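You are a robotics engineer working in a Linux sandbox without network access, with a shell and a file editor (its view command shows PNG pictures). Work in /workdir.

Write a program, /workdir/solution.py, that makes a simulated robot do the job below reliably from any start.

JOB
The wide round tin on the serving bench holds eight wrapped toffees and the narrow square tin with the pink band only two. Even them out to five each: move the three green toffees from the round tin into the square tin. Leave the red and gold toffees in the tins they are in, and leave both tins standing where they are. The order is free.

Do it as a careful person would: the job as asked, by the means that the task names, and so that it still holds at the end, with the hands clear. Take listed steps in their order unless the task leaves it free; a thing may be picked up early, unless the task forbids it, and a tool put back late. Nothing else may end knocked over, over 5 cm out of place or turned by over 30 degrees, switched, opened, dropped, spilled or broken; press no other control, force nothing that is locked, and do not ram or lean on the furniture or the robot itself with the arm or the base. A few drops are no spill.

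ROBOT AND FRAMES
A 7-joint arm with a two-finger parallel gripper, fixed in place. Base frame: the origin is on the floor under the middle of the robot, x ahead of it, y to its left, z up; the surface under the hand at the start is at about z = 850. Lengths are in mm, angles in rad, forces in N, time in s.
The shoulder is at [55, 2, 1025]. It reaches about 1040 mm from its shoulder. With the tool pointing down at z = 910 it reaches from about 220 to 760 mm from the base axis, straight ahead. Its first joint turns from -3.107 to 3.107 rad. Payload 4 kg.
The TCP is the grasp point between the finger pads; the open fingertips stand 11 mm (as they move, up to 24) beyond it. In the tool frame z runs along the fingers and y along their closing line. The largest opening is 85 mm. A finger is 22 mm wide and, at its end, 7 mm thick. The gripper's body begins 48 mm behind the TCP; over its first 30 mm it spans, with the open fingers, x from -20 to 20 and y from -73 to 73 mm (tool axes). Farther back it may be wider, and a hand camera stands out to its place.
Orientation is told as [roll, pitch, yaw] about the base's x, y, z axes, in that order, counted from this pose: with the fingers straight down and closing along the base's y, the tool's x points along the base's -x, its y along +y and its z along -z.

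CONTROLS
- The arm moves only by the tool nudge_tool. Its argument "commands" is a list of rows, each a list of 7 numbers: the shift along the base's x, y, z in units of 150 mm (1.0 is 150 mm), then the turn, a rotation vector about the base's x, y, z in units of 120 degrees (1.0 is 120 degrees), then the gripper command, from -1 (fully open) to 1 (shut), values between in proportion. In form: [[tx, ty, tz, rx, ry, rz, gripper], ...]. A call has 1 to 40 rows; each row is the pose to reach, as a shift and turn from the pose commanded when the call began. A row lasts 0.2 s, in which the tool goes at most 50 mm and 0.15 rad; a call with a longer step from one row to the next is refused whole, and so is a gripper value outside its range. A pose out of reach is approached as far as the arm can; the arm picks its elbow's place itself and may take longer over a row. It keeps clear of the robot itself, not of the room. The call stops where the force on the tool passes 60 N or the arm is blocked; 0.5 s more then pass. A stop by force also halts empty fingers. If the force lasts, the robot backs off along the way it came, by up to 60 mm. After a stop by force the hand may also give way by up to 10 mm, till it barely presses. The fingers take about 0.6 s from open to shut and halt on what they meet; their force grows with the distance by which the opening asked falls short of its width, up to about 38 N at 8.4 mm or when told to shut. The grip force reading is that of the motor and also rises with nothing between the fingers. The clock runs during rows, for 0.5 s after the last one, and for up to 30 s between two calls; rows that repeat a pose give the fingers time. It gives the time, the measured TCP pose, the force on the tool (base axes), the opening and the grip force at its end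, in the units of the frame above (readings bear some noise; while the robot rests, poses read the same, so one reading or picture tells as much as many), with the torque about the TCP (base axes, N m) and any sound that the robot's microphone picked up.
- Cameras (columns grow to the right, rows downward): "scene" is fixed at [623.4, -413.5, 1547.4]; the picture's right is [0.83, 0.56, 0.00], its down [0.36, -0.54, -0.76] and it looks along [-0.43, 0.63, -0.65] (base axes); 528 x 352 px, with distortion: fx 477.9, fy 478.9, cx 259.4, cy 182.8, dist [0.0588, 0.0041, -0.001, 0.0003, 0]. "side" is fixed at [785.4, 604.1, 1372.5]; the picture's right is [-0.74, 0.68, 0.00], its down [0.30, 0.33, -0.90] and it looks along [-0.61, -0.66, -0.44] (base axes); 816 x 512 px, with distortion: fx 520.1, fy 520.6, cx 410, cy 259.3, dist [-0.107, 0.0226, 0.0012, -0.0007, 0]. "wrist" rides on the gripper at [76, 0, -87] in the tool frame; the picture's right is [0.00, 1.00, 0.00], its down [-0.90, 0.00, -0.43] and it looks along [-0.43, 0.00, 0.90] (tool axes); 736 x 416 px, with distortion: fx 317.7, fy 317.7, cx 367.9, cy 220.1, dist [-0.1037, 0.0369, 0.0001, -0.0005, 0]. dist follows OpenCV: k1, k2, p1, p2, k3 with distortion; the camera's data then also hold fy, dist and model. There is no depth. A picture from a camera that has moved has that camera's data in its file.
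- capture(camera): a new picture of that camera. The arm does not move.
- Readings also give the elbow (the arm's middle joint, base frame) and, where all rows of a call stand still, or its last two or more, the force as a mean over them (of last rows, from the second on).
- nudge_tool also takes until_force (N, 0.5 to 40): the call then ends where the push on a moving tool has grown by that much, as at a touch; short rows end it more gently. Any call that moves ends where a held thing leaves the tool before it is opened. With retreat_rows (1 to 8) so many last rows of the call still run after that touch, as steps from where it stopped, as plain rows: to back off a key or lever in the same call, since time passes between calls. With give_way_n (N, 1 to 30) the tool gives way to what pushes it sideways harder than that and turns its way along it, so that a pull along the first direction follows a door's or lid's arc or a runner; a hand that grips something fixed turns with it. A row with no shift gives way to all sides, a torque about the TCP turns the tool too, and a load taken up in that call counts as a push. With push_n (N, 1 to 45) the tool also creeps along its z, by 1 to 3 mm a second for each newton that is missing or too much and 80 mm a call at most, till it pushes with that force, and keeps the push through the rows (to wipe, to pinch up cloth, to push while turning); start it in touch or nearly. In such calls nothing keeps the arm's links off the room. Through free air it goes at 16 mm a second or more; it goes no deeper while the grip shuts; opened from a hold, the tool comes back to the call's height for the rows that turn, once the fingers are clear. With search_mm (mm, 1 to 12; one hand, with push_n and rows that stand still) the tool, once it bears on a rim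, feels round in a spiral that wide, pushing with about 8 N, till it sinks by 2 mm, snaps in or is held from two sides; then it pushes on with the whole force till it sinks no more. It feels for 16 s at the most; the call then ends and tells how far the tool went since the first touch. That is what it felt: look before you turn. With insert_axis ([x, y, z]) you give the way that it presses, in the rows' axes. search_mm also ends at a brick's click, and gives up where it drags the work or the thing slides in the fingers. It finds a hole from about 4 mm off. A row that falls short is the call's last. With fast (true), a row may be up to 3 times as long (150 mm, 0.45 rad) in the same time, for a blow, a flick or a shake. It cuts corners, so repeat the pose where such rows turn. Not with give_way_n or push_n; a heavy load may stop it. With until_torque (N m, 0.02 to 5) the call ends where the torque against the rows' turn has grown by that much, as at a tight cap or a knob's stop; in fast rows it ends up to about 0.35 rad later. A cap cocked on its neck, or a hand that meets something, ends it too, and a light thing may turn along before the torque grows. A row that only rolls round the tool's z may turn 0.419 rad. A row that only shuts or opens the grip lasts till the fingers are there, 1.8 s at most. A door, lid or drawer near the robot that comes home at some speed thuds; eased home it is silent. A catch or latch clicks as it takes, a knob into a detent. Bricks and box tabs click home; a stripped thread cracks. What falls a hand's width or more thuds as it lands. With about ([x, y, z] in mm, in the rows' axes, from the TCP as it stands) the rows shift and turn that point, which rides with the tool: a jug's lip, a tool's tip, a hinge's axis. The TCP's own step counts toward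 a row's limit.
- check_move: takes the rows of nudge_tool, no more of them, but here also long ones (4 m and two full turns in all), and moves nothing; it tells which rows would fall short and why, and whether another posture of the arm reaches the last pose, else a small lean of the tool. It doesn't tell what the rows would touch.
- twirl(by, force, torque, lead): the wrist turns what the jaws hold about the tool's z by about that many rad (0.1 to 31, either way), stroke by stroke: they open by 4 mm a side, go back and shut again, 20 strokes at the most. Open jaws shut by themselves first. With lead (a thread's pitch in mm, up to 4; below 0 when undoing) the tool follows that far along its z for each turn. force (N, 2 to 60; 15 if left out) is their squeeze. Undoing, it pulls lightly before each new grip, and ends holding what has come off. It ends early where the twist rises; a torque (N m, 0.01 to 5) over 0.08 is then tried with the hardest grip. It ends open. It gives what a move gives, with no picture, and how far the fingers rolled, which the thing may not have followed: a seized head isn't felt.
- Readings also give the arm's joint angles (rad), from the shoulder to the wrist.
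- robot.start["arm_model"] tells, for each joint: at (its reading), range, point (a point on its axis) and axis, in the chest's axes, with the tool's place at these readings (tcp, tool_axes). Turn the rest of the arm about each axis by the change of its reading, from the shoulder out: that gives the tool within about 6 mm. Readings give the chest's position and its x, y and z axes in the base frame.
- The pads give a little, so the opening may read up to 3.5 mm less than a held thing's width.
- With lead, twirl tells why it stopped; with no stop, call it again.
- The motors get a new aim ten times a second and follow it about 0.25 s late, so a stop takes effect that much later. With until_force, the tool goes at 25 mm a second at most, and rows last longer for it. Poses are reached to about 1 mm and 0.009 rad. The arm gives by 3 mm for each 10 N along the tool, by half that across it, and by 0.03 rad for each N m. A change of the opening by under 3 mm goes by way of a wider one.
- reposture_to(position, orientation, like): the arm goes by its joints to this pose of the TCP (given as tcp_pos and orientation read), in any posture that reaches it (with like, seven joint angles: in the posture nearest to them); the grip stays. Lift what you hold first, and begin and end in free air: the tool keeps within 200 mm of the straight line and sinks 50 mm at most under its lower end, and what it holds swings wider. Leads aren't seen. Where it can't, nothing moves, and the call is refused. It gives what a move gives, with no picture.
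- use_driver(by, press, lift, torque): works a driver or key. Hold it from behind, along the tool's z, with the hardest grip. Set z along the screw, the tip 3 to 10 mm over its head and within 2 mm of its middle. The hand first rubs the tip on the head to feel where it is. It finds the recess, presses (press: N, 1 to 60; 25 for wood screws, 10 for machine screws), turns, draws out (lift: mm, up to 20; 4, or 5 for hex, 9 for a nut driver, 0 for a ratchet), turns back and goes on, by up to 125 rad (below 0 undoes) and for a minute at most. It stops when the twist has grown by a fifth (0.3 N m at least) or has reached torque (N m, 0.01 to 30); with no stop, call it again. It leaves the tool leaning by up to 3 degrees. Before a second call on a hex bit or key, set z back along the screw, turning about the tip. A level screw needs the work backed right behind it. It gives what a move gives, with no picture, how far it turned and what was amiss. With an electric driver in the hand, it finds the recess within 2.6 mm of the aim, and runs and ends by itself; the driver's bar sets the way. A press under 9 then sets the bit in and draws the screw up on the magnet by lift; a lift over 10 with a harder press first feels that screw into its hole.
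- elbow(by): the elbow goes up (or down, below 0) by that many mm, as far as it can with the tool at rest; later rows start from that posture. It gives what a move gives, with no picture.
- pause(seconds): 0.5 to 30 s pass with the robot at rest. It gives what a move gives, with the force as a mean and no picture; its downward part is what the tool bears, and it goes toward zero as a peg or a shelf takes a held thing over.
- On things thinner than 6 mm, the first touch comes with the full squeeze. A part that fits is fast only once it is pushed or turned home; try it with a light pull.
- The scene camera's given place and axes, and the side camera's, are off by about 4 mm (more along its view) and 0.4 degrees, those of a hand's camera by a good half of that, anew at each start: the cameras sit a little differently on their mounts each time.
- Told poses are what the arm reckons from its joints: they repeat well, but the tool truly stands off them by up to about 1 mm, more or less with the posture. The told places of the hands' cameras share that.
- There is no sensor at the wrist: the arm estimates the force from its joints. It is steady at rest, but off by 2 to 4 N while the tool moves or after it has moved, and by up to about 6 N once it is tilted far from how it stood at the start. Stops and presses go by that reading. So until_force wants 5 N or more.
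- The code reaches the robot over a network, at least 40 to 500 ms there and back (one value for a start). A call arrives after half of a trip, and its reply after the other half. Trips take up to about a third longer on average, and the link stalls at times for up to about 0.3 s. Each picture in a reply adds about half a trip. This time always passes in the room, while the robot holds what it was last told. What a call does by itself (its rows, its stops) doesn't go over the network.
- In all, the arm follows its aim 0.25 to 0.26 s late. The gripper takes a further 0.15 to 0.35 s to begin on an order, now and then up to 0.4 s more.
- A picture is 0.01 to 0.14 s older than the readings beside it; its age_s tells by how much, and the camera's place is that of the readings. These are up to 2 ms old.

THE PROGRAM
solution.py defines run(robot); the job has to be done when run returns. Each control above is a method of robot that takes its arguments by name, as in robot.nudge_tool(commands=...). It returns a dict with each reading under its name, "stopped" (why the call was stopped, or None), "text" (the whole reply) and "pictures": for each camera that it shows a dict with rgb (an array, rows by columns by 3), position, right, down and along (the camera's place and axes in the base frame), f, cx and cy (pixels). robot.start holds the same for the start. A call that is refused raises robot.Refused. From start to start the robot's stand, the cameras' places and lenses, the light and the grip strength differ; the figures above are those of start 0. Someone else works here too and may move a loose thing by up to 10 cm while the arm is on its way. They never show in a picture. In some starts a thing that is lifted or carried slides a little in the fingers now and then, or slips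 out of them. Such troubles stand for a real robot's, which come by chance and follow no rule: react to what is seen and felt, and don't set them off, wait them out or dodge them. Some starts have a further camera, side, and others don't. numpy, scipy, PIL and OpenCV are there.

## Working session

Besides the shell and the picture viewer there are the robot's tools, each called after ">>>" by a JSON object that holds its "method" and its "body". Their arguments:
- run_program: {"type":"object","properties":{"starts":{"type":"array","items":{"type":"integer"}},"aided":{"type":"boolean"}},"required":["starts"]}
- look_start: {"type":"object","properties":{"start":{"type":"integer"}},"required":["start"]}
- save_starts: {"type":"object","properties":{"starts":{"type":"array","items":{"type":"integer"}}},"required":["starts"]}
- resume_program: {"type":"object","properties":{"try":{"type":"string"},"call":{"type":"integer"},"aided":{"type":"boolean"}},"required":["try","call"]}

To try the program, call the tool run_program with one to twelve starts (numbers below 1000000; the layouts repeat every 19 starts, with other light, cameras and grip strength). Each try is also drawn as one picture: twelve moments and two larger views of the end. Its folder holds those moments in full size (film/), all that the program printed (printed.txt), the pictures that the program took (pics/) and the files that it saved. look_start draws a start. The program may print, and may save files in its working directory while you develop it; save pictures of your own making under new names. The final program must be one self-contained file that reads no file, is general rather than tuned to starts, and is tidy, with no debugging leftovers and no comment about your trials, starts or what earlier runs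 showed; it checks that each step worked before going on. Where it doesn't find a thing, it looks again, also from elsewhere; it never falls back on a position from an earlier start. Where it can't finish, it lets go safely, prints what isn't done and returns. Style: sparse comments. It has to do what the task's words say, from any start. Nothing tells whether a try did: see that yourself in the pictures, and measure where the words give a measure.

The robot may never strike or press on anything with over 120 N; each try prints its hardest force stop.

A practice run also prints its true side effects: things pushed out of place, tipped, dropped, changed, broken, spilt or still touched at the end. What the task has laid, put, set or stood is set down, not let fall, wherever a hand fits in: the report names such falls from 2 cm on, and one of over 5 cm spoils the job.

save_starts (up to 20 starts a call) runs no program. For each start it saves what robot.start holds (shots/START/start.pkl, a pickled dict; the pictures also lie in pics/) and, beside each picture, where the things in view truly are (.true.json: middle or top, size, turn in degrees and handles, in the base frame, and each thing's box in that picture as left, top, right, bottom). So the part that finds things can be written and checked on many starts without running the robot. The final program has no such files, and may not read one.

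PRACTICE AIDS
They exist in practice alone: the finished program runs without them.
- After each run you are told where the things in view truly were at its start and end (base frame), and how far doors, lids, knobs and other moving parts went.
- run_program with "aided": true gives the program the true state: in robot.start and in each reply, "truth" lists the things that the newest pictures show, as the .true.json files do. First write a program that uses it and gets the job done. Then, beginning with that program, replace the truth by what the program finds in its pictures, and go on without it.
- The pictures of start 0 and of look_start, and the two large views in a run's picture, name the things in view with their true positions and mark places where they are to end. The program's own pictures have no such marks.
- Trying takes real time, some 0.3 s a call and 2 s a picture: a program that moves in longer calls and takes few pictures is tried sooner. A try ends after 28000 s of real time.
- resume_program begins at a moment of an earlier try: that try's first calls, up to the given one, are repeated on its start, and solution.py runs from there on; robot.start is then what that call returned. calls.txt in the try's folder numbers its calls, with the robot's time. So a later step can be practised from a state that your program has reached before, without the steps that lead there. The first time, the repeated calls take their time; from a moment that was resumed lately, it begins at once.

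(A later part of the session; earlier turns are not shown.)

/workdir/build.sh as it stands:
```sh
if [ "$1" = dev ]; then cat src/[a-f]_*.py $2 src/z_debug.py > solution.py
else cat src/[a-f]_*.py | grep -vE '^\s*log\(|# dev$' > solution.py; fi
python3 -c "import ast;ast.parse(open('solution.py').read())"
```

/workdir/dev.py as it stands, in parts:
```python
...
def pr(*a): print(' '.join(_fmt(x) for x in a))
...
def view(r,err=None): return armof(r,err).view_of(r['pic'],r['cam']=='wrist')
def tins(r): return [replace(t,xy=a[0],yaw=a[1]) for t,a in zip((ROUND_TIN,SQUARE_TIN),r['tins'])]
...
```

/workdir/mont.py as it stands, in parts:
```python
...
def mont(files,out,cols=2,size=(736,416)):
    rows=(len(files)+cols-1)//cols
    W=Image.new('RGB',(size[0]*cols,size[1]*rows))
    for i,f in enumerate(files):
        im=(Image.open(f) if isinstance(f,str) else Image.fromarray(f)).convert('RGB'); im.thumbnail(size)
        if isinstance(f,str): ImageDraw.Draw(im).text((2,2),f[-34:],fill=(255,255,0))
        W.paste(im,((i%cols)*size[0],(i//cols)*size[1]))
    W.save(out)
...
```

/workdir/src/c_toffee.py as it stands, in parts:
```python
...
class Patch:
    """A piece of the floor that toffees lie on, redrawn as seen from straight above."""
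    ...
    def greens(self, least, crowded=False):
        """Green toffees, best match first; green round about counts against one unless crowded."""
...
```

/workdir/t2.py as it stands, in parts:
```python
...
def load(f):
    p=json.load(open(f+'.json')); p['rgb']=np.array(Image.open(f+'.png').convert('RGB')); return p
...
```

```bash
cd /workdir && cat src/y_fault.py src/y_cramp.py src/z_debug.py show.sh ed.py; ls runs
```

```text
class _Fault:
    """dev only: lets the toffee go at random moments of the carry"""
    def __init__(s,r,spy):
        s.r=r; s.spy=spy; s.start=r.start; s.Refused=r.Refused
        s.rng=np.random.default_rng(int(r.start['pictures']['wrist']['rgb'].sum())); s.left=3; s.plan=None; s.was=False
    def __getattr__(s,k): return getattr(s.r,k)
    def nudge_tool(s,commands,**k):
        arm=s.spy.job.arm; C=np.array(commands); d=C[-1,:3]*150
        if not arm.holding or arm.reading['grip_force']<10 or arm.opening>40 or C[0,6]<1: s.was=False; return s.r.nudge_tool(commands=commands,**k)
        if not s.was:
            s.was=True; s.plan=s.rng.choice(['rise','cross','cross','none']) if s.left else 'none'
        kind='rise' if d[2]>50 else 'cross' if np.linalg.norm(d[:2])>60 else 'other'
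        if kind!=s.plan: return s.r.nudge_tool(commands=commands,**k)
        s.left-=1; s.plan=None
        n=int(s.rng.integers(0,max(1,len(C)-2))); C[n:,6]=1-2*(arm.opening+12)/85; C=C[:n+4]
        o=s.r.nudge_tool(commands=C.tolist(),**k)
        o=s.r.nudge_tool(commands=[[0,0,0,0,0,0,1]]*3); o['stopped']='fault'
        log('FAULT',kind,n,o['tcp_pos']); return o


_deliver=Job.deliver
def _cramp(self):
    """dev only: sets the first toffees down in cramped places"""
    if not hasattr(self,'rng'):
        self.rng=np.random.default_rng(int(self.arm.robot.start['pictures']['wrist']['rgb'].sum())); self.spots=list(self.rng.permutation(5)[:2])
    if not self.spots: return _deliver(self)
    a=np.radians([-79,-16,42,62,172][self.spots.pop()]); arm=self.arm
    xy=self.round.xy+turn2d(a)@(self.rng.uniform(68,71),0)
    yaw=a+self.rng.uniform(-0.1,0.1)
    pose=Pose(np.zeros(3),yaw,-0.3) if np.cos(yaw-arm.easy_yaw(xy))>0 else Pose(np.zeros(3),yaw+np.pi,0.3)
    pose.position=at_height(xy,854+16)-pose.point([0,0,20])
    self.travel(pose.backed_to(TRAVEL_Z)); arm.move(pose,step=10,until_force=6); arm.set_opening(24); self.rise(); log('FAULT cramp',xy)
    self.misses-=1
Job.deliver=_cramp
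_plan=plan_grasp; _forced=[]
def plan_grasp(toffee,clutter,tins,easy,shut=False):
    if not shut and -28<tins[0].outside(toffee.xy)<0 and len(_forced)<3: _forced.append(1); log('FAULT drag',toffee.xy,toffee.yaw); return None
    return _plan(toffee,clutter,tins,easy,shut)


import pickle as _pk, json
np.set_printoptions(precision=1, suppress=True, legacy='1.25')
def _fmt(a):
    if isinstance(a,(float,np.floating)): return '%.2f'%a
    if isinstance(a,(list,tuple)): return '('+' '.join(_fmt(x) for x in a)+')'
    if isinstance(a,Pose): return 'Pose'+_fmt([a.position,a.yaw,a.pitch,a.roll])
    return str(a)
_lf=[]; CROSS=True
def log(*a): _lf.append(' '.join(_fmt(x) for x in a))
class _Spy:
    def __init__(s,r): s.r=r; s.start=r.start; s.Refused=r.Refused; s.last=r.start; s.rec=[]; s.truth={}; s.loose=set(); s.n=0; s.note(r.start)
    def note(s,out):
        T=out.get('truth') or []
        sq=[t for t in T if t['name']=='empty tea tin']
        if sq and s.n and np.linalg.norm(np.array(s.last['tcp_pos'][:2])-sq[0]['centre'][:2])<90 and 1040<s.last['tcp_pos'][2]<1070:
            c=np.array(sq[0]['centre'])-[0,0,52]
            log('   INSQ',json.dumps([[*(t['centre']-c).tolist(),t['yaw']-sq[0]['yaw'],t['tilt']] for t in T if 'wrapped' in t['name'] and np.abs(t['centre']-c)[:2].max()<45]))
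        for t in T:
            if 'wrapped' in t['name'] and t['centre'][2]<900 and all(np.linalg.norm(np.array(t['centre'][:2])-v[0][:2])>(88 if k=='tin of toffees' else 45) for k,v in s.truth.items()) and len(s.truth)==2:
                key=tuple(t['centre'])
                if key not in s.loose: s.loose.add(key); log('   LOOSE',t['centre'],t['yaw'],t['tilt'])
        for t in T:
            if 'tin' in t['name']:
                k=(t['centre'],t['yaw'])
                if s.truth.get(t['name'])!=k: log('   TRUTH',t['name'],k)
                s.truth[t['name']]=k
    def nudge_tool(s,**k):
        o=s.last=s.r.nudge_tool(**k); s.n+=1
        log('   #%d mv'%s.n,o['time'],o['tcp_pos'],o['orientation'],'op',o['opening'],'q7',o['joint angles'][6],(o['stopped'] or '')[:60],[l[:200] for l in o['text'].split('\n') if 'sound' in l or 'hear' in l or 'short' in l or 'thud' in l] or '')
        return o
    def reposture_to(s,**k):
        try: o=s.last=s.r.reposture_to(**k)
        except s.Refused as e: log('   REFUSED',str(e)); raise
        s.n+=1; log('   #%d repo'%s.n,o['time'],o['tcp_pos'],o['orientation'],o['joint angles'],(o['stopped'] or '')[:90]); return o
    def capture(s,**k):
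        o=s.r.capture(**k); s.note(o); s.n+=1
        log('   #%d pic'%s.n,k['camera'],len(s.rec))
        s.rec.append(dict(cam=k['camera'],pic=o['pictures'][k['camera']],reading={a:s.last[a] for a in('tcp_pos','orientation','opening','joint angles','time')},truth=o.get('truth'),err=s.job.arm.camera_error.copy(),tins=[(None if t.xy is None else t.xy.copy(),t.yaw) for t in s.job.tins]))
        return o
_run=run; _init=Job.__init__
def _i(self,robot): _init(self,robot); robot.job=self
Job.__init__=_i
def run(robot):
    spy=_Spy(robot)
    if '_Fault' in globals(): spy.r=_Fault(robot,spy)
    try:
        _run(spy)
        if 'truth' in robot.start:
            j=spy.job; j.travel(Pose(np.array([330.,-330,1100]),j.arm.pose.yaw,-0.0)); j.arm.move(Pose(np.array([200.,-330,1100]),j.arm.pose.yaw)); robot.capture(camera='wrist')
    finally: _pk.dump(spy.rec,open('rec.pkl','wb')); open('log.txt','w').write('\n'.join(_lf)+'\n')
for s in $2; do echo == $s; cut -c1-${3:-125} runs/$1_start$s/log.txt | awk '/FAULT|LOOSE|TRUTH|^grasp|^hand|^touch|^bench|^spot \(\)/' | sed -E 's/^ +//; s/\(Pose\(//' | uniq | tail -n +3 | awk '/^touch|^hand|^spot/{printf " %s", $0; next}{printf "\n%s", $0}'; echo; done
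def sub(f,a,b):
    s=open(f).read(); assert s.count(a)==1,(f,a,s.count(a)); open(f,'w').write(s.replace(a,b))
def between(f,a,b,new):
    s=open(f).read(); i=s.index(a); j=s.index(b,i) if b else len(s); open(f,'w').write(s[:i]+new+s[j:])
002_start0
003_start3
004_start0
004_start1
004_start2
005_start3
006_start0
006_start3
007_start3
008_start0
009_start0
009_start3
010_start10
010_start11
010_start12
010_start13
010_start14
010_start15
010_start4
010_start5
010_start6
010_start7
010_start8
010_start9
011_start0
011_start1
011_start10
011_start11
011_start12
011_start15
011_start16
011_start17
011_start18
011_start5
011_start6
011_start8
012_start100
012_start101
012_start102
012_start103
012_start104
012_start105
012_start106
012_start107
012_start108
012_start109
012_start110
012_start111
013_start0
013_start1
013_start2
013_start3
013_start4
013_start5
013_start6
013_start7
014_start16
014_start17
014_start3
014_start4
014_start5
014_start7
015_start16
015_start17
015_start4
015_start5
016_start16
016_start17
016_start4
016_start5
```

```bash
cd /workdir && sh build.sh dev src/y_fault.py && echo ok
```

```text
ok
```

>>> {"method": "run_program", "body": {"starts": [0,1,2,3,5,6,8,9], "aided": true}}

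```text
start 0: the program ran to its end; ended at 237 s after 134 calls; force stops 0; side effects: none; picture: runs/017_start0/film.png
truly, at the start (base frame, mm): wrapped toffee middle [448.0, 250.0, 860.0], turned 0.0 degrees; empty tea tin middle [420.0, 0.0, 906.0], turned 0.0 degrees; wrapped toffee middle [405.0, 276.0, 860.0], turned 0.0 degrees; wrapped toffee middle [405.0, 224.0, 860.0], turned 0.0 degrees; wrapped toffee middle [420.0, -16.0, 860.0], turned 0.0 degrees; wrapped toffee middle [420.0, 16.0, 860.0], turned 0.0 degrees; wrapped toffee middle [400.0, 187.0, 860.0], turned -9.0 degrees; tea bag middle [565.0, -65.0, 853.0]; tea bag middle [575.0, 10.0, 853.0]; wrapped toffee middle [363.0, 217.0, 860.0], turned -63.0 degrees; mug middle [630.0, -140.0, 897.0], turned -110.0 degrees; tin of toffees middle [420.0, 250.0, 888.0], turned 0.0 degrees; wrapped toffee middle [485.0, 264.0, 860.0], turned 111.0 degrees; mug middle [610.0, -270.0, 897.0], turned -60.0 degrees; wrapped toffee middle [376.0, 299.0, 860.0], turned -130.0 degrees; milk jug middle [730.0, 20.0, 900.0], turned -100.0 degrees
truly, at the end (base frame, mm): wrapped toffee middle [420.0, 8.0, 873.0], turned -76.0 degrees; empty tea tin middle [420.0, 0.0, 906.0], turned 0.0 degrees; wrapped toffee middle [400.0, 5.0, 861.0], turned 102.0 degrees; wrapped toffee middle [424.0, 0.0, 860.0], turned 173.0 degrees
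truly, parts that move: cream candle button slides from 0 (shut) to 2 (open) mm: -0 at the start, -0 to -0 on the way, -0 at the end
Done: the three green toffees are in the square tin.

start 1: the program ran to its end; ended at 242 s after 127 calls; force stops 0; side effects: none; picture: runs/017_start1/film.png
truly, at the start (base frame, mm): wrapped toffee middle [498.0, 250.0, 860.0], turned 0.0 degrees; empty tea tin middle [470.0, 0.0, 906.0], turned 0.0 degrees; wrapped toffee middle [455.0, 276.0, 860.0], turned 0.0 degrees; wrapped toffee middle [455.0, 224.0, 860.0], turned 0.0 degrees; wrapped toffee middle [470.0, 16.0, 860.0], turned 0.0 degrees; wrapped toffee middle [470.0, -16.0, 860.0], turned 0.0 degrees; wrapped toffee middle [450.0, 187.0, 860.0], turned -9.0 degrees; wrapped toffee middle [413.0, 217.0, 860.0], turned -63.0 degrees; tin of toffees middle [470.0, 250.0, 888.0], turned 0.0 degrees; tea bag middle [625.0, 10.0, 853.0]; tea bag middle [615.0, -65.0, 853.0]; wrapped toffee middle [426.0, 299.0, 860.0], turned -130.0 degrees; wrapped toffee middle [535.0, 264.0, 860.0], turned 111.0 degrees; mug middle [680.0, -140.0, 897.0], turned -110.0 degrees
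truly, at the end (base frame, mm): wrapped toffee middle [493.0, -14.0, 860.0], turned -99.0 degrees; empty tea tin middle [470.0, 0.0, 906.0], turned 0.0 degrees; wrapped toffee middle [471.0, 14.0, 872.0], turned 4.0 degrees; wrapped toffee middle [475.0, 0.0, 860.0], turned 9.0 degrees
truly, parts that move: cream candle button slides from 0 (shut) to 2 (open) mm: -0 at the start, -0 to -0 on the way, -0 at the end
Done: the three green toffees are in the square tin.

start 2: the program ran to its end; ended at 281 s after 131 calls; force stops 0; side effects: none; picture: runs/017_start2/film.png
truly, at the start (base frame, mm): wrapped toffee middle [448.0, 300.0, 860.0], turned 0.0 degrees; empty tea tin middle [420.0, 50.0, 906.0], turned 0.0 degrees; wrapped toffee middle [405.0, 326.0, 860.0], turned 0.0 degrees; wrapped toffee middle [405.0, 274.0, 860.0], turned 0.0 degrees; wrapped toffee middle [376.0, 349.0, 860.0], turned -130.0 degrees; wrapped toffee middle [363.0, 267.0, 860.0], turned -63.0 degrees; tin of toffees middle [420.0, 300.0, 888.0], turned 0.0 degrees; wrapped toffee middle [420.0, 366.0, 860.0], turned 180.0 degrees; wrapped toffee middle [400.0, 237.0, 860.0], turned -9.0 degrees; wrapped toffee middle [485.0, 314.0, 860.0], turned 111.0 degrees
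truly, at the end (base frame, mm): wrapped toffee middle [403.0, 47.0, 860.0], turned -3.0 degrees; empty tea tin middle [420.0, 50.0, 906.0], turned 0.0 degrees; wrapped toffee middle [429.0, 54.0, 861.0], turned -35.0 degrees; wrapped toffee middle [414.0, 63.0, 875.0], turned 60.0 degrees
truly, parts that move: cream candle button slides from 0 (shut) to 2 (open) mm: -0 at the start, -0 to -0 on the way, -0 at the end; top serving bench drawer slides from 0 (shut) to 638 (open) mm: 0 at the start, 0 to 0 on the way, 0 at the end
Done: the three green toffees are in the square tin.

start 3: the program ran to its end; ended at 242 s after 134 calls; force stops 0; side effects: toffee was pushed out of place; picture: runs/017_start3/film.png
truly, at the start (base frame, mm): wrapped toffee middle [448.0, 250.0, 860.0], turned 0.0 degrees; empty tea tin middle [420.0, 0.0, 906.0], turned 0.0 degrees; wrapped toffee middle [405.0, 276.0, 860.0], turned 0.0 degrees; wrapped toffee middle [405.0, 224.0, 860.0], turned 0.0 degrees; wrapped toffee middle [363.0, 217.0, 860.0], turned -63.0 degrees; wrapped toffee middle [400.0, 187.0, 860.0], turned -9.0 degrees; tin of toffees middle [420.0, 250.0, 888.0], turned 0.0 degrees; wrapped toffee middle [376.0, 299.0, 860.0], turned -130.0 degrees; wrapped toffee middle [420.0, 316.0, 860.0], turned 180.0 degrees; wrapped toffee middle [485.0, 264.0, 860.0], turned 111.0 degrees; tea bag middle [575.0, 10.0, 853.0]; coffee capsule middle [580.0, 390.0, 863.0], turned 25.0 degrees
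truly, at the end (base frame, mm): wrapped toffee middle [419.0, -6.0, 861.0], turned 170.0 degrees; empty tea tin middle [420.0, 0.0, 906.0], turned 0.0 degrees; wrapped toffee middle [430.0, 22.0, 874.0], turned -167.0 degrees
truly, parts that move: cream candle button slides from 0 (shut) to 2 (open) mm: -0 at the start, -0 to -0 on the way, -0 at the end; top serving bench drawer slides from 0 (shut) to 638 (open) mm: 0 at the start, 0 to 0 on the way, 0 at the end
Done: the three green toffees are in the square tin.

start 5: the program ran to its end; ended at 235 s after 133 calls; force stops 0; side effects: none; picture: runs/017_start5/film.png
truly, at the start (base frame, mm): wrapped toffee middle [448.0, 300.0, 860.0], turned 0.0 degrees; empty tea tin middle [420.0, 50.0, 906.0], turned 0.0 degrees; wrapped toffee middle [405.0, 326.0, 860.0], turned 0.0 degrees; wrapped toffee middle [405.0, 274.0, 860.0], turned 0.0 degrees; wrapped toffee middle [363.0, 267.0, 860.0], turned -63.0 degrees; wrapped toffee middle [376.0, 349.0, 860.0], turned -130.0 degrees; tin of toffees middle [420.0, 300.0, 888.0], turned 0.0 degrees; wrapped toffee middle [400.0, 237.0, 860.0], turned -9.0 degrees; wrapped toffee middle [420.0, 366.0, 860.0], turned 180.0 degrees
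truly, at the end (base frame, mm): wrapped toffee middle [430.0, 62.0, 873.0], turned -125.0 degrees; empty tea tin middle [420.0, 50.0, 906.0], turned 0.0 degrees; wrapped toffee middle [425.0, 42.0, 866.0], turned -32.0 degrees; wrapped toffee middle [440.0, 55.0, 860.0], turned 108.0 degrees
truly, parts that move: cream candle button slides from 0 (shut) to 2 (open) mm: -0 at the start, -0 to -0 on the way, -0 at the end; top serving bench drawer slides from 0 (shut) to 638 (open) mm: 0 at the start, 0 to 0 on the way, 0 at the end
Done: the three green toffees are in the square tin.

start 6: the program ran to its end; ended at 319 s after 158 calls; force stops 0; side effects: none; picture: runs/017_start6/film.png
truly, at the start (base frame, mm): wrapped toffee middle [448.0, 250.0, 860.0], turned 0.0 degrees; empty tea tin middle [420.0, 0.0, 906.0], turned 0.0 degrees; wrapped toffee middle [405.0, 276.0, 860.0], turned 0.0 degrees; wrapped toffee middle [405.0, 224.0, 860.0], turned 0.0 degrees; wrapped toffee middle [376.0, 299.0, 860.0], turned -130.0 degrees; wrapped toffee middle [363.0, 217.0, 860.0], turned -63.0 degrees; tin of toffees middle [420.0, 250.0, 888.0], turned 0.0 degrees; wrapped toffee middle [420.0, 316.0, 860.0], turned 180.0 degrees; wrapped toffee middle [400.0, 187.0, 860.0], turned -9.0 degrees; wrapped toffee middle [485.0, 264.0, 860.0], turned 111.0 degrees
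truly, at the end (base frame, mm): wrapped toffee middle [435.0, 5.0, 866.0], turned -33.0 degrees; empty tea tin middle [420.0, 0.0, 906.0], turned 0.0 degrees; wrapped toffee middle [405.0, 306.0, 860.0], turned -68.0 degrees; wrapped toffee middle [415.0, 77.0, 856.0], turned -1.0 degrees
truly, parts that move: cream candle button slides from 0 (shut) to 2 (open) mm: -0 at the start, -0 to -0 on the way, -0 at the end
Gave up: no further green toffee could be found and taken.
Not done: only 1 of the three green toffees are known to be in the square tin.

start 8: the program ran to its end; ended at 373 s after 170 calls; force stops 0; side effects: none; picture: runs/017_start8/film.png
truly, at the start (base frame, mm): wrapped toffee middle [448.0, 300.0, 860.0], turned 0.0 degrees; empty tea tin middle [420.0, 50.0, 906.0], turned 0.0 degrees; wrapped toffee middle [405.0, 326.0, 860.0], turned 0.0 degrees; wrapped toffee middle [405.0, 274.0, 860.0], turned 0.0 degrees; wrapped toffee middle [420.0, 34.0, 860.0], turned 0.0 degrees; wrapped toffee middle [420.0, 66.0, 860.0], turned 0.0 degrees; tea bag middle [565.0, -15.0, 853.0]; tea bag middle [575.0, 60.0, 853.0]; mug middle [630.0, -90.0, 897.0], turned -110.0 degrees; wrapped toffee middle [400.0, 237.0, 860.0], turned -9.0 degrees; mug middle [610.0, -220.0, 897.0], turned -60.0 degrees; wrapped toffee middle [363.0, 267.0, 860.0], turned -63.0 degrees; tin of toffees middle [420.0, 300.0, 888.0], turned 0.0 degrees; milk jug middle [730.0, 70.0, 900.0], turned -100.0 degrees; wrapped toffee middle [485.0, 314.0, 860.0], turned 111.0 degrees; wrapped toffee middle [376.0, 349.0, 860.0], turned -130.0 degrees
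truly, at the end (base frame, mm): wrapped toffee middle [414.0, 40.0, 870.0], turned -168.0 degrees; empty tea tin middle [420.0, 50.0, 906.0], turned 0.0 degrees; wrapped toffee middle [404.0, 49.0, 861.0], turned 29.0 degrees; wrapped toffee middle [439.0, 46.0, 860.0], turned -50.0 degrees
truly, parts that move: cream candle button slides from 0 (shut) to 2 (open) mm: -0 at the start, -0 to -0 on the way, -0 at the end
Done: the three green toffees are in the square tin.

start 9: the program ran to its end; ended at 256 s after 154 calls; force stops 0; side effects: none; picture: runs/017_start9/film.png
truly, at the start (base frame, mm): wrapped toffee middle [498.0, 250.0, 860.0], turned 0.0 degrees; empty tea tin middle [470.0, 0.0, 906.0], turned 0.0 degrees; wrapped toffee middle [455.0, 276.0, 860.0], turned 0.0 degrees; wrapped toffee middle [455.0, 224.0, 860.0], turned 0.0 degrees; wrapped toffee middle [413.0, 217.0, 860.0], turned -63.0 degrees; wrapped toffee middle [426.0, 299.0, 860.0], turned -130.0 degrees; tin of toffees middle [470.0, 250.0, 888.0], turned 0.0 degrees; wrapped toffee middle [450.0, 187.0, 860.0], turned -9.0 degrees; wrapped toffee middle [470.0, 316.0, 860.0], turned 180.0 degrees; wrapped toffee middle [535.0, 264.0, 860.0], turned 111.0 degrees
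truly, at the end (base frame, mm): wrapped toffee middle [469.0, 0.0, 872.0], turned -79.0 degrees; empty tea tin middle [470.0, 0.0, 906.0], turned 0.0 degrees; wrapped toffee middle [478.0, -1.0, 860.0], turned -3.0 degrees
truly, parts that move: cream candle button slides from 0 (shut) to 2 (open) mm: -0 at the start, -0 to -0 on the way, -0 at the end; kettle lid turns from 0 (shut) to 82 (open) degrees: -0 at the start, -0 to -0 on the way, -0 at the end
Gave up: no further green toffee could be found and taken.
Not done: only 2 of the three green toffees are known to be in the square tin.
```

```bash
cd /workdir && sh show.sh 017 "3 6 9" 110
```

```text
== 3

grasp [405.7 226.3 879.1] 3.14 0 0.07) 27) touch -0.33
FAULT cross 0 (415.90 78.00 1020.00)
grasp [450.1 261.8 876.7] -2.34 0 0) 38) touch 0.06
FAULT cross 0 (433.70 113.00 1019.90)
grasp [434.5 237.3 878.1] -3.14 0 0) 20) touch 5.86
grasp [440.3 205.9 880.7] -3.98 0 0.16) 27) touch -0.47
FAULT rise 0 (450.90 217.90 973.20)
grasp [406.2 274.4 879.1] -3.14 0 -0.07) 27) touch -0.36 hand 0.99
grasp [439.1 205.9 878.6] 5.25 -0.12 0) 31) touch -0.29 hand 0.95
grasp [434.3 237.2 877.8] 3.14 0 0) 27) touch 0.03 hand 0.65
== 6

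grasp [404.  275.4 879.1] 3.14 0 -0.07) 27) touch -0.25
FAULT rise 3 (405.30 264.60 1019.50)
grasp [403.3 226.5 879.1] -3.14 0 0.07) 27) touch -0.40
FAULT cross 3 (419.70 1.20 1019.30)
LOOSE (415.00 77.00 856.00) -1.00 0
grasp [410.5 290.3 878.5] -1.13 0.24 0) 40) spot ()
grasp [445.9 250.  877.8] -3.14 0 0) 27) touch -0.37
FAULT cross 0 (431.40 108.40 1019.60)
grasp [410.1 290.2 878.5] 5.15 0.24 0) 40) touch -0.18 hand 0.05
grasp [437.9 208.8 880.5] -1.57 -0.24 0.07) 38) touch -0.45 hand 0.99
grasp [409.8 295.7 879.9] 5.10 0.24 0) 23) spot ()
grasp [409.9 295.5 879.9] -1.19 0.24 0) 23)
grasp [409.8 295.5 879.9] -1.19 0.24 0) 23) spot ()
grasp [409.9 295.6 879.9] 5.10 0.24 0) 23) spot ()
grasp [408.3 298.1 879.3] -1.19 0.12 0) 20) spot ()
== 9

grasp [454.6 225.2 879.1] -3.14 0 0.07) 27) touch 0.38
FAULT cross 2 (470.30 -0.80 1020.10)
LOOSE (462.00 54.00 856.00) -50.00 180
grasp [497.  249.2 877.8] 3.14 0 0) 27) touch 0.63
FAULT cross 2 (474.40 34.90 1019.10)
LOOSE (485.00 131.00 856.00) 5.00 0
grasp [455.1 273.4 879.1] -3.14 0 -0.07) 27) touch 0.23
FAULT cross 3 (469.90 -0.80 1020.20)
LOOSE (12.00 166.00 52.00) -71.00 0
LOOSE (450.00 58.00 856.00) -17.00 180
bench [448.7  58.2] 0.74
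grasp [444.4  64.9 874.9] 2.27 0.24 0) 36) touch 0.50 hand 0.52
bench [484.3 130.9] 0.73
grasp [484.3 127.6 873.4] -1.57 0.12 0) 42) touch -0.11 hand 0.84
```

```bash
cd /workdir && cat runs/017_start3/printed.txt; ls runs/017_start3 runs/017_start3/pics | head -80; grep -v INSQ runs/017_start3/log.txt | cut -c1-150 | sed -n 20,110p
```

```text
Done: the three green toffees are in the square tin.
runs/017_start3:
calls.txt
film
film.png
log.txt
pics
printed.txt
rec.pkl
solution.py

runs/017_start3/pics:
000_scene.json
000_scene.png
000_side.json
000_side.png
000_wrist.json
000_wrist.png
004_wrist.json
004_wrist.png
006_wrist.json
006_wrist.png
009_wrist.json
009_wrist.png
011_wrist.json
011_wrist.png
014_wrist.json
014_wrist.png
016_wrist.json
016_wrist.png
019_wrist.json
019_wrist.png
022_wrist.json
022_wrist.png
037_wrist.json
037_wrist.png
039_wrist.json
039_wrist.png
042_wrist.json
042_wrist.png
045_wrist.json
045_wrist.png
060_wrist.json
060_wrist.png
062_wrist.json
062_wrist.png
065_wrist.json
065_wrist.png
068_wrist.json
068_wrist.png
074_wrist.json
074_wrist.png
076_wrist.json
076_wrist.png
079_wrist.json
079_wrist.png
081_wrist.json
081_wrist.png
092_wrist.json
092_wrist.png
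095_wrist.json
095_wrist.png
097_wrist.json
097_wrist.png
100_wrist.json
100_wrist.png
108_wrist.json
108_wrist.png
114_wrist.json
114_wrist.png
116_wrist.json
116_wrist.png
119_wrist.json
119_wrist.png
121_wrist.json
121_wrist.png
129_wrist.json
129_wrist.png
135_wrist.json
135_wrist.png
137_wrist.json
change None
square 0 ()
   #12 mv 28.60 (384.90 251.80 1098.30) (0.00 0.00 3.14) op 85.20 q7 -0.72  
   #13 pic wrist 5
measure round tin 0.95 1.00 [421.2 250.3] 0.00 850.15
round (([405.7 224.6] 0.00 0.80) ([406.3 276.8] 0.00 0.72) ([447.7 250.4] 0.00 0.65))
spot (([405.7 224.6] 0.00 0.80))
grasp (Pose([405.7 226.3 879.1] 3.14 0 0.07) 27)
   #14 mv 31.90 (406.10 235.40 1020.50) (0.07 -0.00 3.14) op 27.60 q7 -0.73  
   #15 pic wrist 6
spot (([406.1 223.8] 0.00 0.80))
   #16 mv 37.40 (406.10 227.90 918.80) (0.07 -0.00 3.14) op 27.60 q7 -0.77  
   #17 pic wrist 7
spot (([406.5 223.6] 0.00 0.80))
   #18 mv 39.70 (406.50 227.10 894.80) (0.07 0.00 -3.14) op 27.60 q7 -0.78  
   #19 mv 42.20 (406.30 225.50 878.80) (0.07 0.00 -3.14) op 27.60 q7 -0.78 stopped in row 9: the force on the tool changed by as much a 
touch -0.33
   #20 mv 43.00 (406.70 225.30 880.10) (0.07 0.00 -3.14) op 27.60 q7 -0.78  
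   #21 mv 44.80 (406.90 225.10 880.30) (0.07 0.00 -3.14) op 15.20 q7 -0.78  
   #22 mv 46.70 (405.30 234.80 1020.20) (0.07 0.00 -3.14) op 15.20 q7 -0.73  
release Pose([420.8  -0.1 948.1] -3.14 0.00 0.00)
FAULT cross 0 (415.90 78.00 1020.00)
   #23 mv 49.80 (415.90 78.00 1020.00) (0.03 0.00 3.14) op 0.00 q7 -0.27 fault 
   #24 mv 51.60 (416.20 81.60 1150.60) (0.02 0.00 3.14) op 0.00 q7 -0.26  
   #25 repo 53.00 (416.00 81.80 1151.00) (0.01 0.00 -2.95) (0.18 0.12 -0.05 1.39 0.01 1.62 -0.04) 
   #26 mv 54.60 (420.70 -0.70 1019.40) (-0.00 -0.00 3.14) op 0.00 q7 0.01  
   #27 mv 55.80 (356.50 0.90 1050.60) (-0.00 0.00 -3.14) op 0.00 q7 0.01  
   #28 pic wrist 8
measure square tin 0.97 0.96 [420.8   0.2] -0.00 851.08
change 0.00
square 0 ()
   #29 mv 58.50 (385.20 251.00 1099.60) (0.00 0.00 -3.14) op 0.00 q7 -0.71  
   #30 pic wrist 9
measure round tin 0.95 1.00 [421.2 250.3] -0.00 850.13
round (([405.7 276.2] 0.00 0.72) ([450.1 261.8] 2.37 0.68) ([434.5 237.2] 0.00 0.58))
spot (([450.1 261.8] 2.37 0.68))
grasp (Pose([450.1 261.8 876.7] -2.34 0 0) 38)
   #31 mv 62.30 (450.70 261.40 1019.60) (0.00 -0.01 -2.35) op 38.00 q7 0.07  
   #32 pic wrist 10
spot (([449.9 262.2] 2.51 0.85))
   #33 mv 67.80 (449.90 261.40 916.60) (-0.00 0.00 -2.33) op 38.00 q7 0.04  
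   #34 pic wrist 11
spot (([450.3 262. ] 2.51 0.87))
   #35 mv 70.00 (450.10 262.00 892.60) (0.00 0.01 -2.34) op 38.00 q7 0.02  
   #36 mv 72.30 (450.70 262.40 876.80) (0.00 -0.01 -2.34) op 38.00 q7 0.01 stopped in row 9: the force on the tool changed by as much a 
touch 0.06
   #37 mv 73.10 (450.60 262.50 878.00) (0.00 -0.01 -2.34) op 38.00 q7 0.01  
   #38 mv 74.90 (450.50 262.50 878.10) (0.00 -0.01 -2.34) op 30.80 q7 0.01  
   #39 mv 76.70 (450.60 262.70 1020.10) (0.00 -0.01 -2.34) op 30.80 q7 0.07  
release Pose([420.8   0.2 960.9] -3.14 0.00 0.00)
FAULT cross 0 (433.70 113.00 1019.90)
   #40 mv 79.80 (433.70 113.00 1019.90) (0.00 -0.00 -2.80) op 0.00 q7 -0.01 fault 
   #41 mv 81.60 (433.90 112.70 1150.50) (0.00 0.00 -2.80) op 0.00 q7 0.01  
   #42 repo 83.20 (434.10 112.30 1150.40) (0.00 -0.00 -2.88) (0.35 0.18 0.08 1.32 -0.01 1.64 -0.02) 
   #43 mv 85.00 (420.00 0.30 1019.70) (-0.01 -0.00 3.13) op 0.00 q7 0.04  
   #44 mv 86.20 (357.50 0.30 1051.70) (0.01 0.01 -3.14) op 0.00 q7 -0.01  
   #45 pic wrist 12
measure square tin 0.97 0.97 [420.9   0.1] -0.00 850.89
change 0.00
square 0 ()
   #46 mv 89.00 (384.70 250.70 1098.60) (0.00 0.00 -3.14) op 0.00 q7 -0.68  
   #47 pic wrist 13
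measure round tin 0.93 1.00 [421.2 250.4] -0.00 850.06
round (([437.5 203.7] 2.30 0.73) ([406.3 276.9] 0.00 0.72) ([434.5 237.3] 0.00 0.58))
spot (([434.5 237.3] 0.00 0.58))
grasp (Pose([434.5 237.3 878.1] -3.14 0 0) 20)
   #48 mv 91.90 (435.30 236.70 1019.80) (0.00 -0.00 -3.14) op 20.00 q7 -0.58  
   #49 pic wrist 14
spot (([435.5 236.5] 3.00 0.58))
   #50 mv 97.30 (435.20 236.60 918.40) (0.00 0.00 -3.14) op 20.00 q7 -0.59  
   #51 pic wrist 15
spot (([436.5 235.1] 3.07 0.55))
   #52 mv 99.60 (436.50 235.00 894.00) (0.00 0.00 -3.14) op 20.00 q7 -0.58  
   #53 mv 101.50 (436.70 235.70 884.00) (0.00 0.00 -3.14) op 20.00 q7 -0.58 stopped in row 6: the force on the tool changed by as much a 
touch 5.86
   #54 mv 103.20 (436.10 235.30 1019.80) (-0.00 0.00 -3.14) op 20.00 q7 -0.57  
   #55 mv 105.40 (356.70 0.60 1051.50) (-0.00 0.00 -3.14) op 20.00 q7 0.00  
   #56 pic wrist 16
measure square tin 0.96 0.96 [420.7   0.2] -0.00 850.89
change 0.00
square 0 ()
   #57 mv 108.20 (385.10 250.20 1098.90) (0.00 0.00 -3.14) op 20.00 q7 -0.69  
   #58 pic wrist 17
measure round tin 0.94 1.00 [421.2 250.1] -0.00 849.88
round (([437.5 203.4] 2.30 0.73) ([405.7 276. ] 0.00 0.72) ([434.5 237. ] 0.00 0.58))
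spot (([437.5 203.4] 2.30 0.73))
grasp (Pose([440.3 205.9 880.7] -3.98 0 0.16) 27)
   #59 mv 111.80 (457.60 220.90 1019.70) (0.16 -0.01 2.30) op 26.80 q7 -1.35  
   #60 pic wrist 18
spot (([437.9 202.6] 2.37 0.55))
   #61 mv 117.10 (445.50 209.40 919.90) (0.16 0.00 2.30) op 26.80 q7 -1.36  
```

```bash
cd /workdir && cat > t9.py <<'E'
import pickle,sys,numpy as np
rec=pickle.load(open(f'runs/{sys.argv[1]}/rec.pkl','rb'))
seen=set()
for i,r in enumerate(rec):
    out=[]
    for t in r['truth'] or []:
        if 'wrapped' in t['name']:
            k=(*[round(c) for c in t['centre']],round(t['yaw']),round(t['tilt']))
            if k not in seen: seen.add(k); out.append(k)
    if out: print(i,round(r['reading']['time']),out)
E
python3 t9.py 017_start3; echo; python3 t9.py 017_start6; echo; python3 t9.py 017_start9
```

```text
0 13 [(448, 250, 860, 0, 0), (405, 276, 860, 0, 0), (405, 224, 860, 0, 0), (376, 299, 860, -130, 0), (363, 217, 860, -63, 0), (420, 316, 860, 180, 0), (400, 187, 860, -9, 0), (485, 264, 860, 111, 0)]
4 26 [(420, 16, 860, 0, 0), (420, -16, 860, 0, 0)]
8 56 [(450, 262, 860, -37, 0), (435, 236, 861, -5, 90), (392, 207, 860, 54, 0), (420, 316, 860, -180, 0)]
12 86 [(437, 202, 860, -53, 0)]
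16 105 [(437, 203, 860, -53, 0)]
20 130 [(439, 203, 860, -48, 0)]
24 153 [(420, -1, 999, 0, 1)]
25 161 [(433, 11, 861, 9, 90), (420, -17, 860, -2, 0), (420, 23, 860, 9, 0)]
29 188 [(422, 1, 997, 180, 7)]
30 196 [(419, -3, 861, 171, 90), (433, 12, 861, 9, 90), (419, -24, 860, 15, 0)]
34 219 [(421, -1, 1000, 90, 90)]
35 229 [(419, -6, 861, 170, 90), (434, 12, 861, 9, 90), (430, 22, 874, -167, 164)]

0 13 [(448, 250, 860, 0, 0), (405, 276, 860, 0, 0), (405, 224, 860, 0, 0), (363, 217, 860, -63, 0), (376, 299, 860, -130, 0), (400, 187, 860, -9, 0), (420, 316, 860, 180, 0), (485, 264, 860, 111, 0), (420, 16, 860, 0, 0)]
4 26 [(420, -16, 860, 0, 0)]
8 50 [(406, 300, 860, -20, 0), (376, 299, 860, -128, 0), (420, 321, 860, 164, 0)]
12 80 [(415, 77, 856, -1, 0)]
20 132 [(442, 199, 860, 14, 0)]
24 159 [(435, 0, 995, 176, 13)]
25 179 [(405, 306, 860, -68, 0), (427, 323, 860, 162, 0)]
29 205 [(415, 1, 997, -77, 14)]
30 212 [(435, 5, 866, -33, 111), (416, 20, 860, 4, 0), (418, -15, 860, 2, 0)]

0 13 [(498, 250, 860, 0, 0), (455, 276, 860, 0, 0), (455, 224, 860, 0, 0), (413, 217, 860, -63, 0), (426, 299, 860, -130, 0), (450, 187, 860, -9, 0), (470, 316, 860, 180, 0), (535, 264, 860, 111, 0)]
4 26 [(470, -16, 860, 0, 0), (470, 16, 860, 0, 0)]
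8 54 [(462, 54, 856, -50, 180)]
12 83 [(485, 131, 856, 5, 0), (470, 316, 860, -180, 0)]
16 111 [(12, 166, 52, -71, 0), (450, 58, 856, -17, 180)]
22 140 [(479, -1, 996, 0, 167)]
23 147 [(478, -1, 860, -3, 180), (470, 18, 860, 5, 0)]
29 177 [(473, 1, 1000, -92, 7)]
30 184 [(469, 0, 872, -79, 0)]
```

```bash
cd /workdir && grep -v INSQ runs/017_start6/log.txt | cut -c1-130 | grep -E "pic|spot|grasp|round \(|hand|touch" | sed -n 14,100p; cat dev.py mont.py
```

```text
touch -0.25
   #24 pic wrist 8
   #26 pic wrist 9
round (([404.5 302.2] 2.79 0.81) ([403.3 224.8] 0.00 0.73) ([445.9 250. ] 0.00 0.55))
spot (([403.3 224.8] 0.00 0.73))
grasp (Pose([403.3 226.5 879.1] -3.14 0 0.07) 27)
   #28 pic wrist 10
spot (([403.7 225.8] 0.00 0.83))
   #30 pic wrist 11
spot (([404.1 225.6] 0.00 0.90))
touch -0.40
   #41 pic wrist 12
   #43 pic wrist 13
round (([404.9 302.4] 2.79 0.81) ([446.3 250.2] 0.00 0.55))
spot (([404.9 302.4] 2.79 0.81))
grasp (Pose([410.5 290.3 878.5] -1.13 0.24 0) 40)
   #45 pic wrist 14
spot (([402.9 302.8] 2.37 0.42))
   #47 pic wrist 15
spot ()
   #50 pic wrist 16
   #52 pic wrist 17
round (([404.5 302.2] 2.79 0.81) ([445.9 250. ] 0.00 0.54))
spot (([445.9 250. ] 0.00 0.54))
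grasp (Pose([445.9 250.  877.8] -3.14 0 0) 27)
   #54 pic wrist 18
spot (([446.9 251.6] 0.00 0.79))
   #56 pic wrist 19
spot (([447.3 251.4] 0.00 0.73))
touch -0.37
   #67 pic wrist 20
   #69 pic wrist 21
round (([404.5 302.3] 2.79 0.81) ([439.3 199.7] 0.00 0.59))
spot (([404.5 302.3] 2.79 0.81))
grasp (Pose([410.1 290.2 878.5] 5.15 0.24 0) 40)
   #71 pic wrist 22
spot (([406.1 299.7] 2.37 0.41))
   #73 pic wrist 23
spot (([405.9 300.1] 2.65 0.32))
touch -0.18
   #80 pic wrist 24
hand 0.05
   #87 pic wrist 25
   #89 pic wrist 26
round (([404.6 308. ] 1.95 0.82) ([439.4 199.4] 0.00 0.59))
spot (([439.4 199.4] 0.00 0.59))
grasp (Pose([437.9 208.8 880.5] -1.57 -0.24 0.07) 38)
   #91 pic wrist 27
spot (([441.6 199.8] 0.14 0.82))
   #93 pic wrist 28
spot (([440.8 199. ] 0.21 0.83))
touch -0.45
   #100 pic wrist 29
hand 0.99
   #105 pic wrist 30
   #107 pic wrist 31
round (([404.7 308.4] 1.95 0.82))
spot (([404.7 308.4] 1.95 0.82))
grasp (Pose([409.8 295.7 879.9] 5.10 0.24 0) 23)
   #109 pic wrist 32
spot (([406.3 305.2] 2.37 0.39))
   #111 pic wrist 33
spot ()
   #114 pic wrist 34
   #116 pic wrist 35
round (([404.7 308.2] 1.95 0.82))
spot (([404.7 308.2] 1.95 0.82))
grasp (Pose([409.9 295.5 879.9] -1.19 0.24 0) 23)
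   #118 pic wrist 36
spot (([406.3 305. ] 2.37 0.37))
   #120 pic wrist 37
spot (([404.9 304.8] 1.82 0.30))
   #123 pic wrist 38
   #125 pic wrist 39
round (([404.7 308.2] 1.95 0.82))
spot (([404.7 308.2] 1.95 0.82))
grasp (Pose([409.8 295.5 879.9] -1.19 0.24 0) 23)
   #127 pic wrist 40
spot (([402.7 309.8] 2.37 0.38))
   #129 pic wrist 41
spot ()
   #132 pic wrist 42
   #134 pic wrist 43
round (([404.8 308.3] 1.95 0.82))
spot (([404.8 308.3] 1.95 0.82))
grasp (Pose([409.9 295.6 879.9] 5.10 0.24 0) 23)
   #136 pic wrist 44
import pickle,glob,json,time
exec(''.join(open(f).read() for f in sorted(glob.glob('src/[a-f]_*.py'))))
np.set_printoptions(precision=1, suppress=True, legacy='1.25')
def _fmt(a):
    if isinstance(a,(float,np.floating)): return '%.2f'%a
    if isinstance(a,(list,tuple)): return '('+' '.join(_fmt(x) for x in a)+')'
    if isinstance(a,Pose): return 'Pose'+_fmt([a.position,a.yaw,a.pitch,a.roll])
    return str(a)
def pr(*a): print(' '.join(_fmt(x) for x in a))
CROSS=False
def log(*a): pass
def rec(run): return pickle.load(open(f'runs/{run}/rec.pkl','rb'))
def armof(r,err=None):
    class R: start=r['reading']
    a=Arm(R); a.camera_error=r['err'] if err is None else err; return a
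def view(r,err=None): return armof(r,err).view_of(r['pic'],r['cam']=='wrist')
def tins(r): return [replace(t,xy=a[0],yaw=a[1]) for t,a in zip((ROUND_TIN,SQUARE_TIN),r['tins'])]
from mont import mont
import sys
from PIL import Image, ImageDraw
def mont(files,out,cols=2,size=(736,416)):
    rows=(len(files)+cols-1)//cols
    W=Image.new('RGB',(size[0]*cols,size[1]*rows))
    for i,f in enumerate(files):
        im=(Image.open(f) if isinstance(f,str) else Image.fromarray(f)).convert('RGB'); im.thumbnail(size)
        if isinstance(f,str): ImageDraw.Draw(im).text((2,2),f[-34:],fill=(255,255,0))
        W.paste(im,((i%cols)*size[0],(i//cols)*size[1]))
    W.save(out)
if __name__=='__main__': mont(sys.argv[2:],sys.argv[1])
```

```bash
cd /workdir && cat > t10.py <<'E'
from dev import *
R=rec('017_start6')
mont([R[i]['pic']['rgb'] for i in (22,23,24,32,33,31)],'/tmp/m.png')
E
python3 t10.py
```

```text
(no output)
```

View /tmp/m.png

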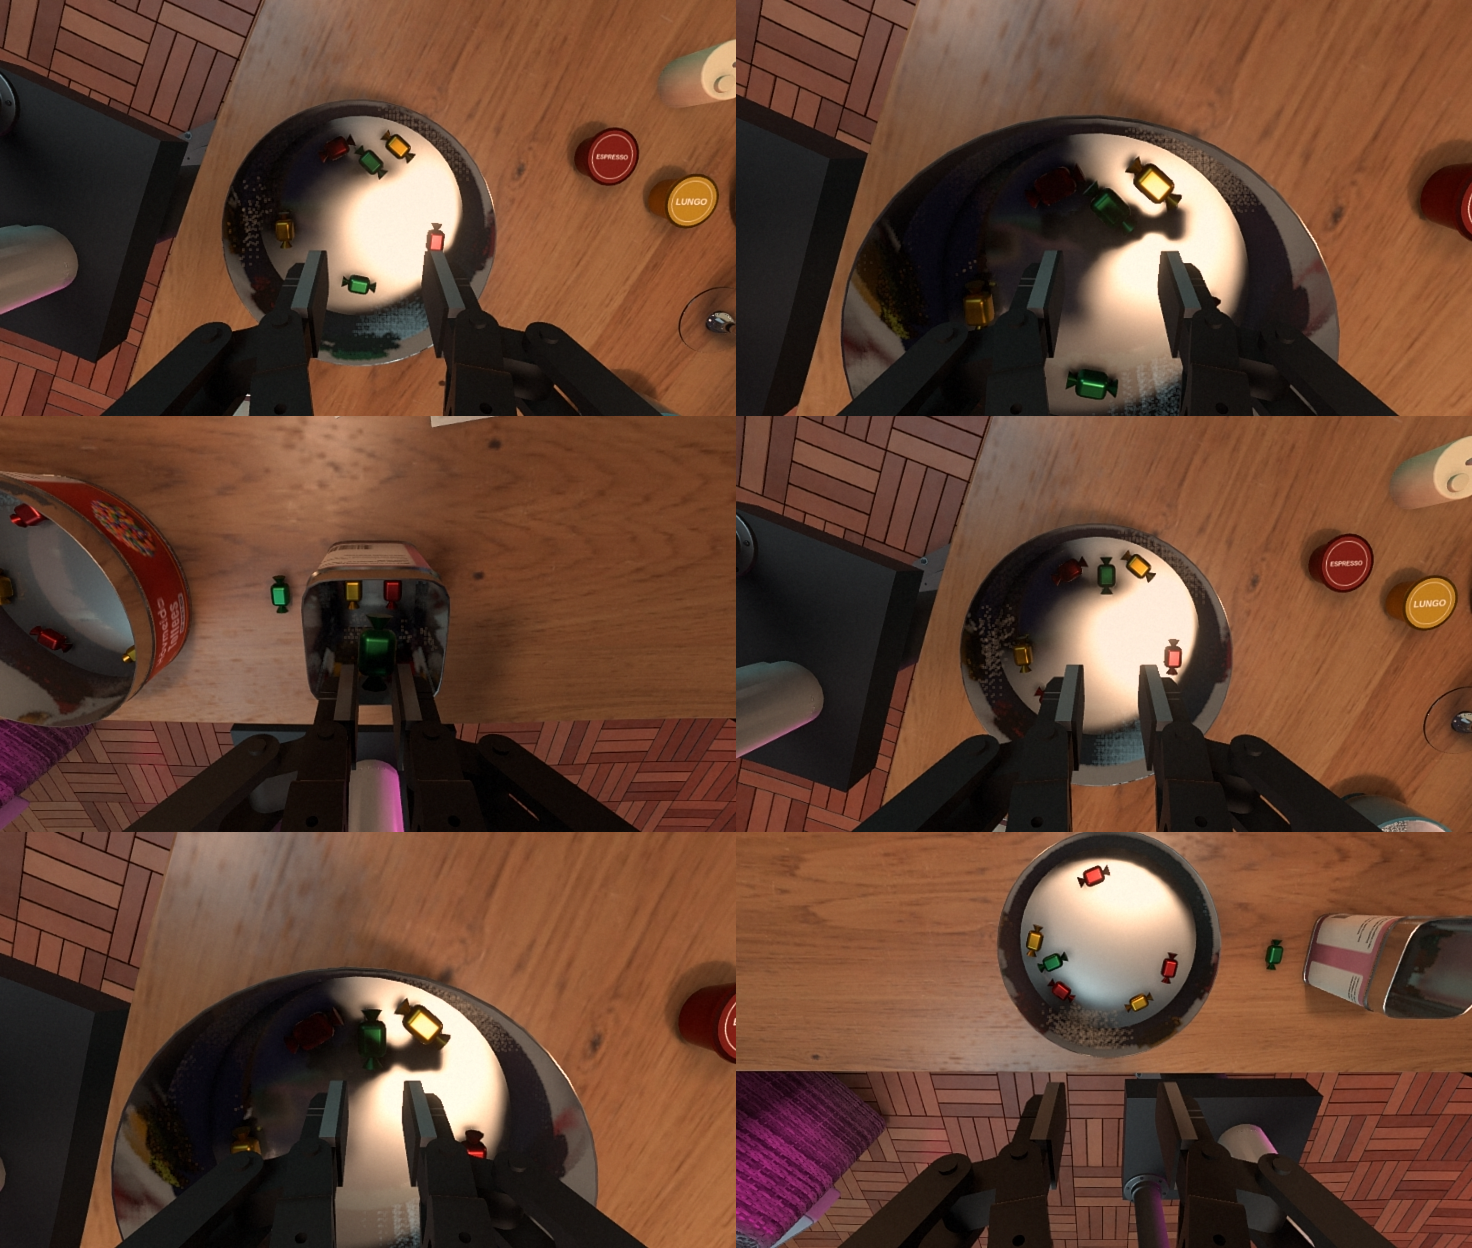

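```bash
cd /workdir && cat > t10.py <<'E'
from dev import *
R=rec('017_start6'); ims=[]
for i,xy in ((22,(406,300)),(23,(406,300)),(32,(405,306)),(33,(405,306)),(31,(405,306))):
    r=R[i]; T=tins(r); p=Patch(view(r),np.array(xy,float),56,T,T[0])
    c=p.colours[93-3:93+4,93-3:93+4].reshape(-1,3); pr(i,np.median(c,0),[(t.xy,t.yaw,t.score) for t in p.greens(0.15)])
    im=np.hstack([np.clip((p.colours/255)**0.55*255,0,255),np.dstack([p.green*255,p.green*255,p.seen*80])]).astype(np.uint8)
    ims.append(cv2.resize(im,None,fx=1.9,fy=1.9))
mont(ims,'/tmp/m.png',size=(720,360))
E
python3 t10.py
```

```text
22 [43.5 72.7 36.3] (([405.8 299.8] 2.37 0.41))
23 [18.  19.4  7.2] (([405.8 300.4] 2.65 0.32))
32 [42.6 75.8 37.5] (([406.6 305.2] 2.37 0.39))
33 [16.8 16.3  6.3] (([404.8 304.6] 1.82 0.30))
31 [ 33.  109.5  61.3] (([404.8 308.2] 1.95 0.82))
```

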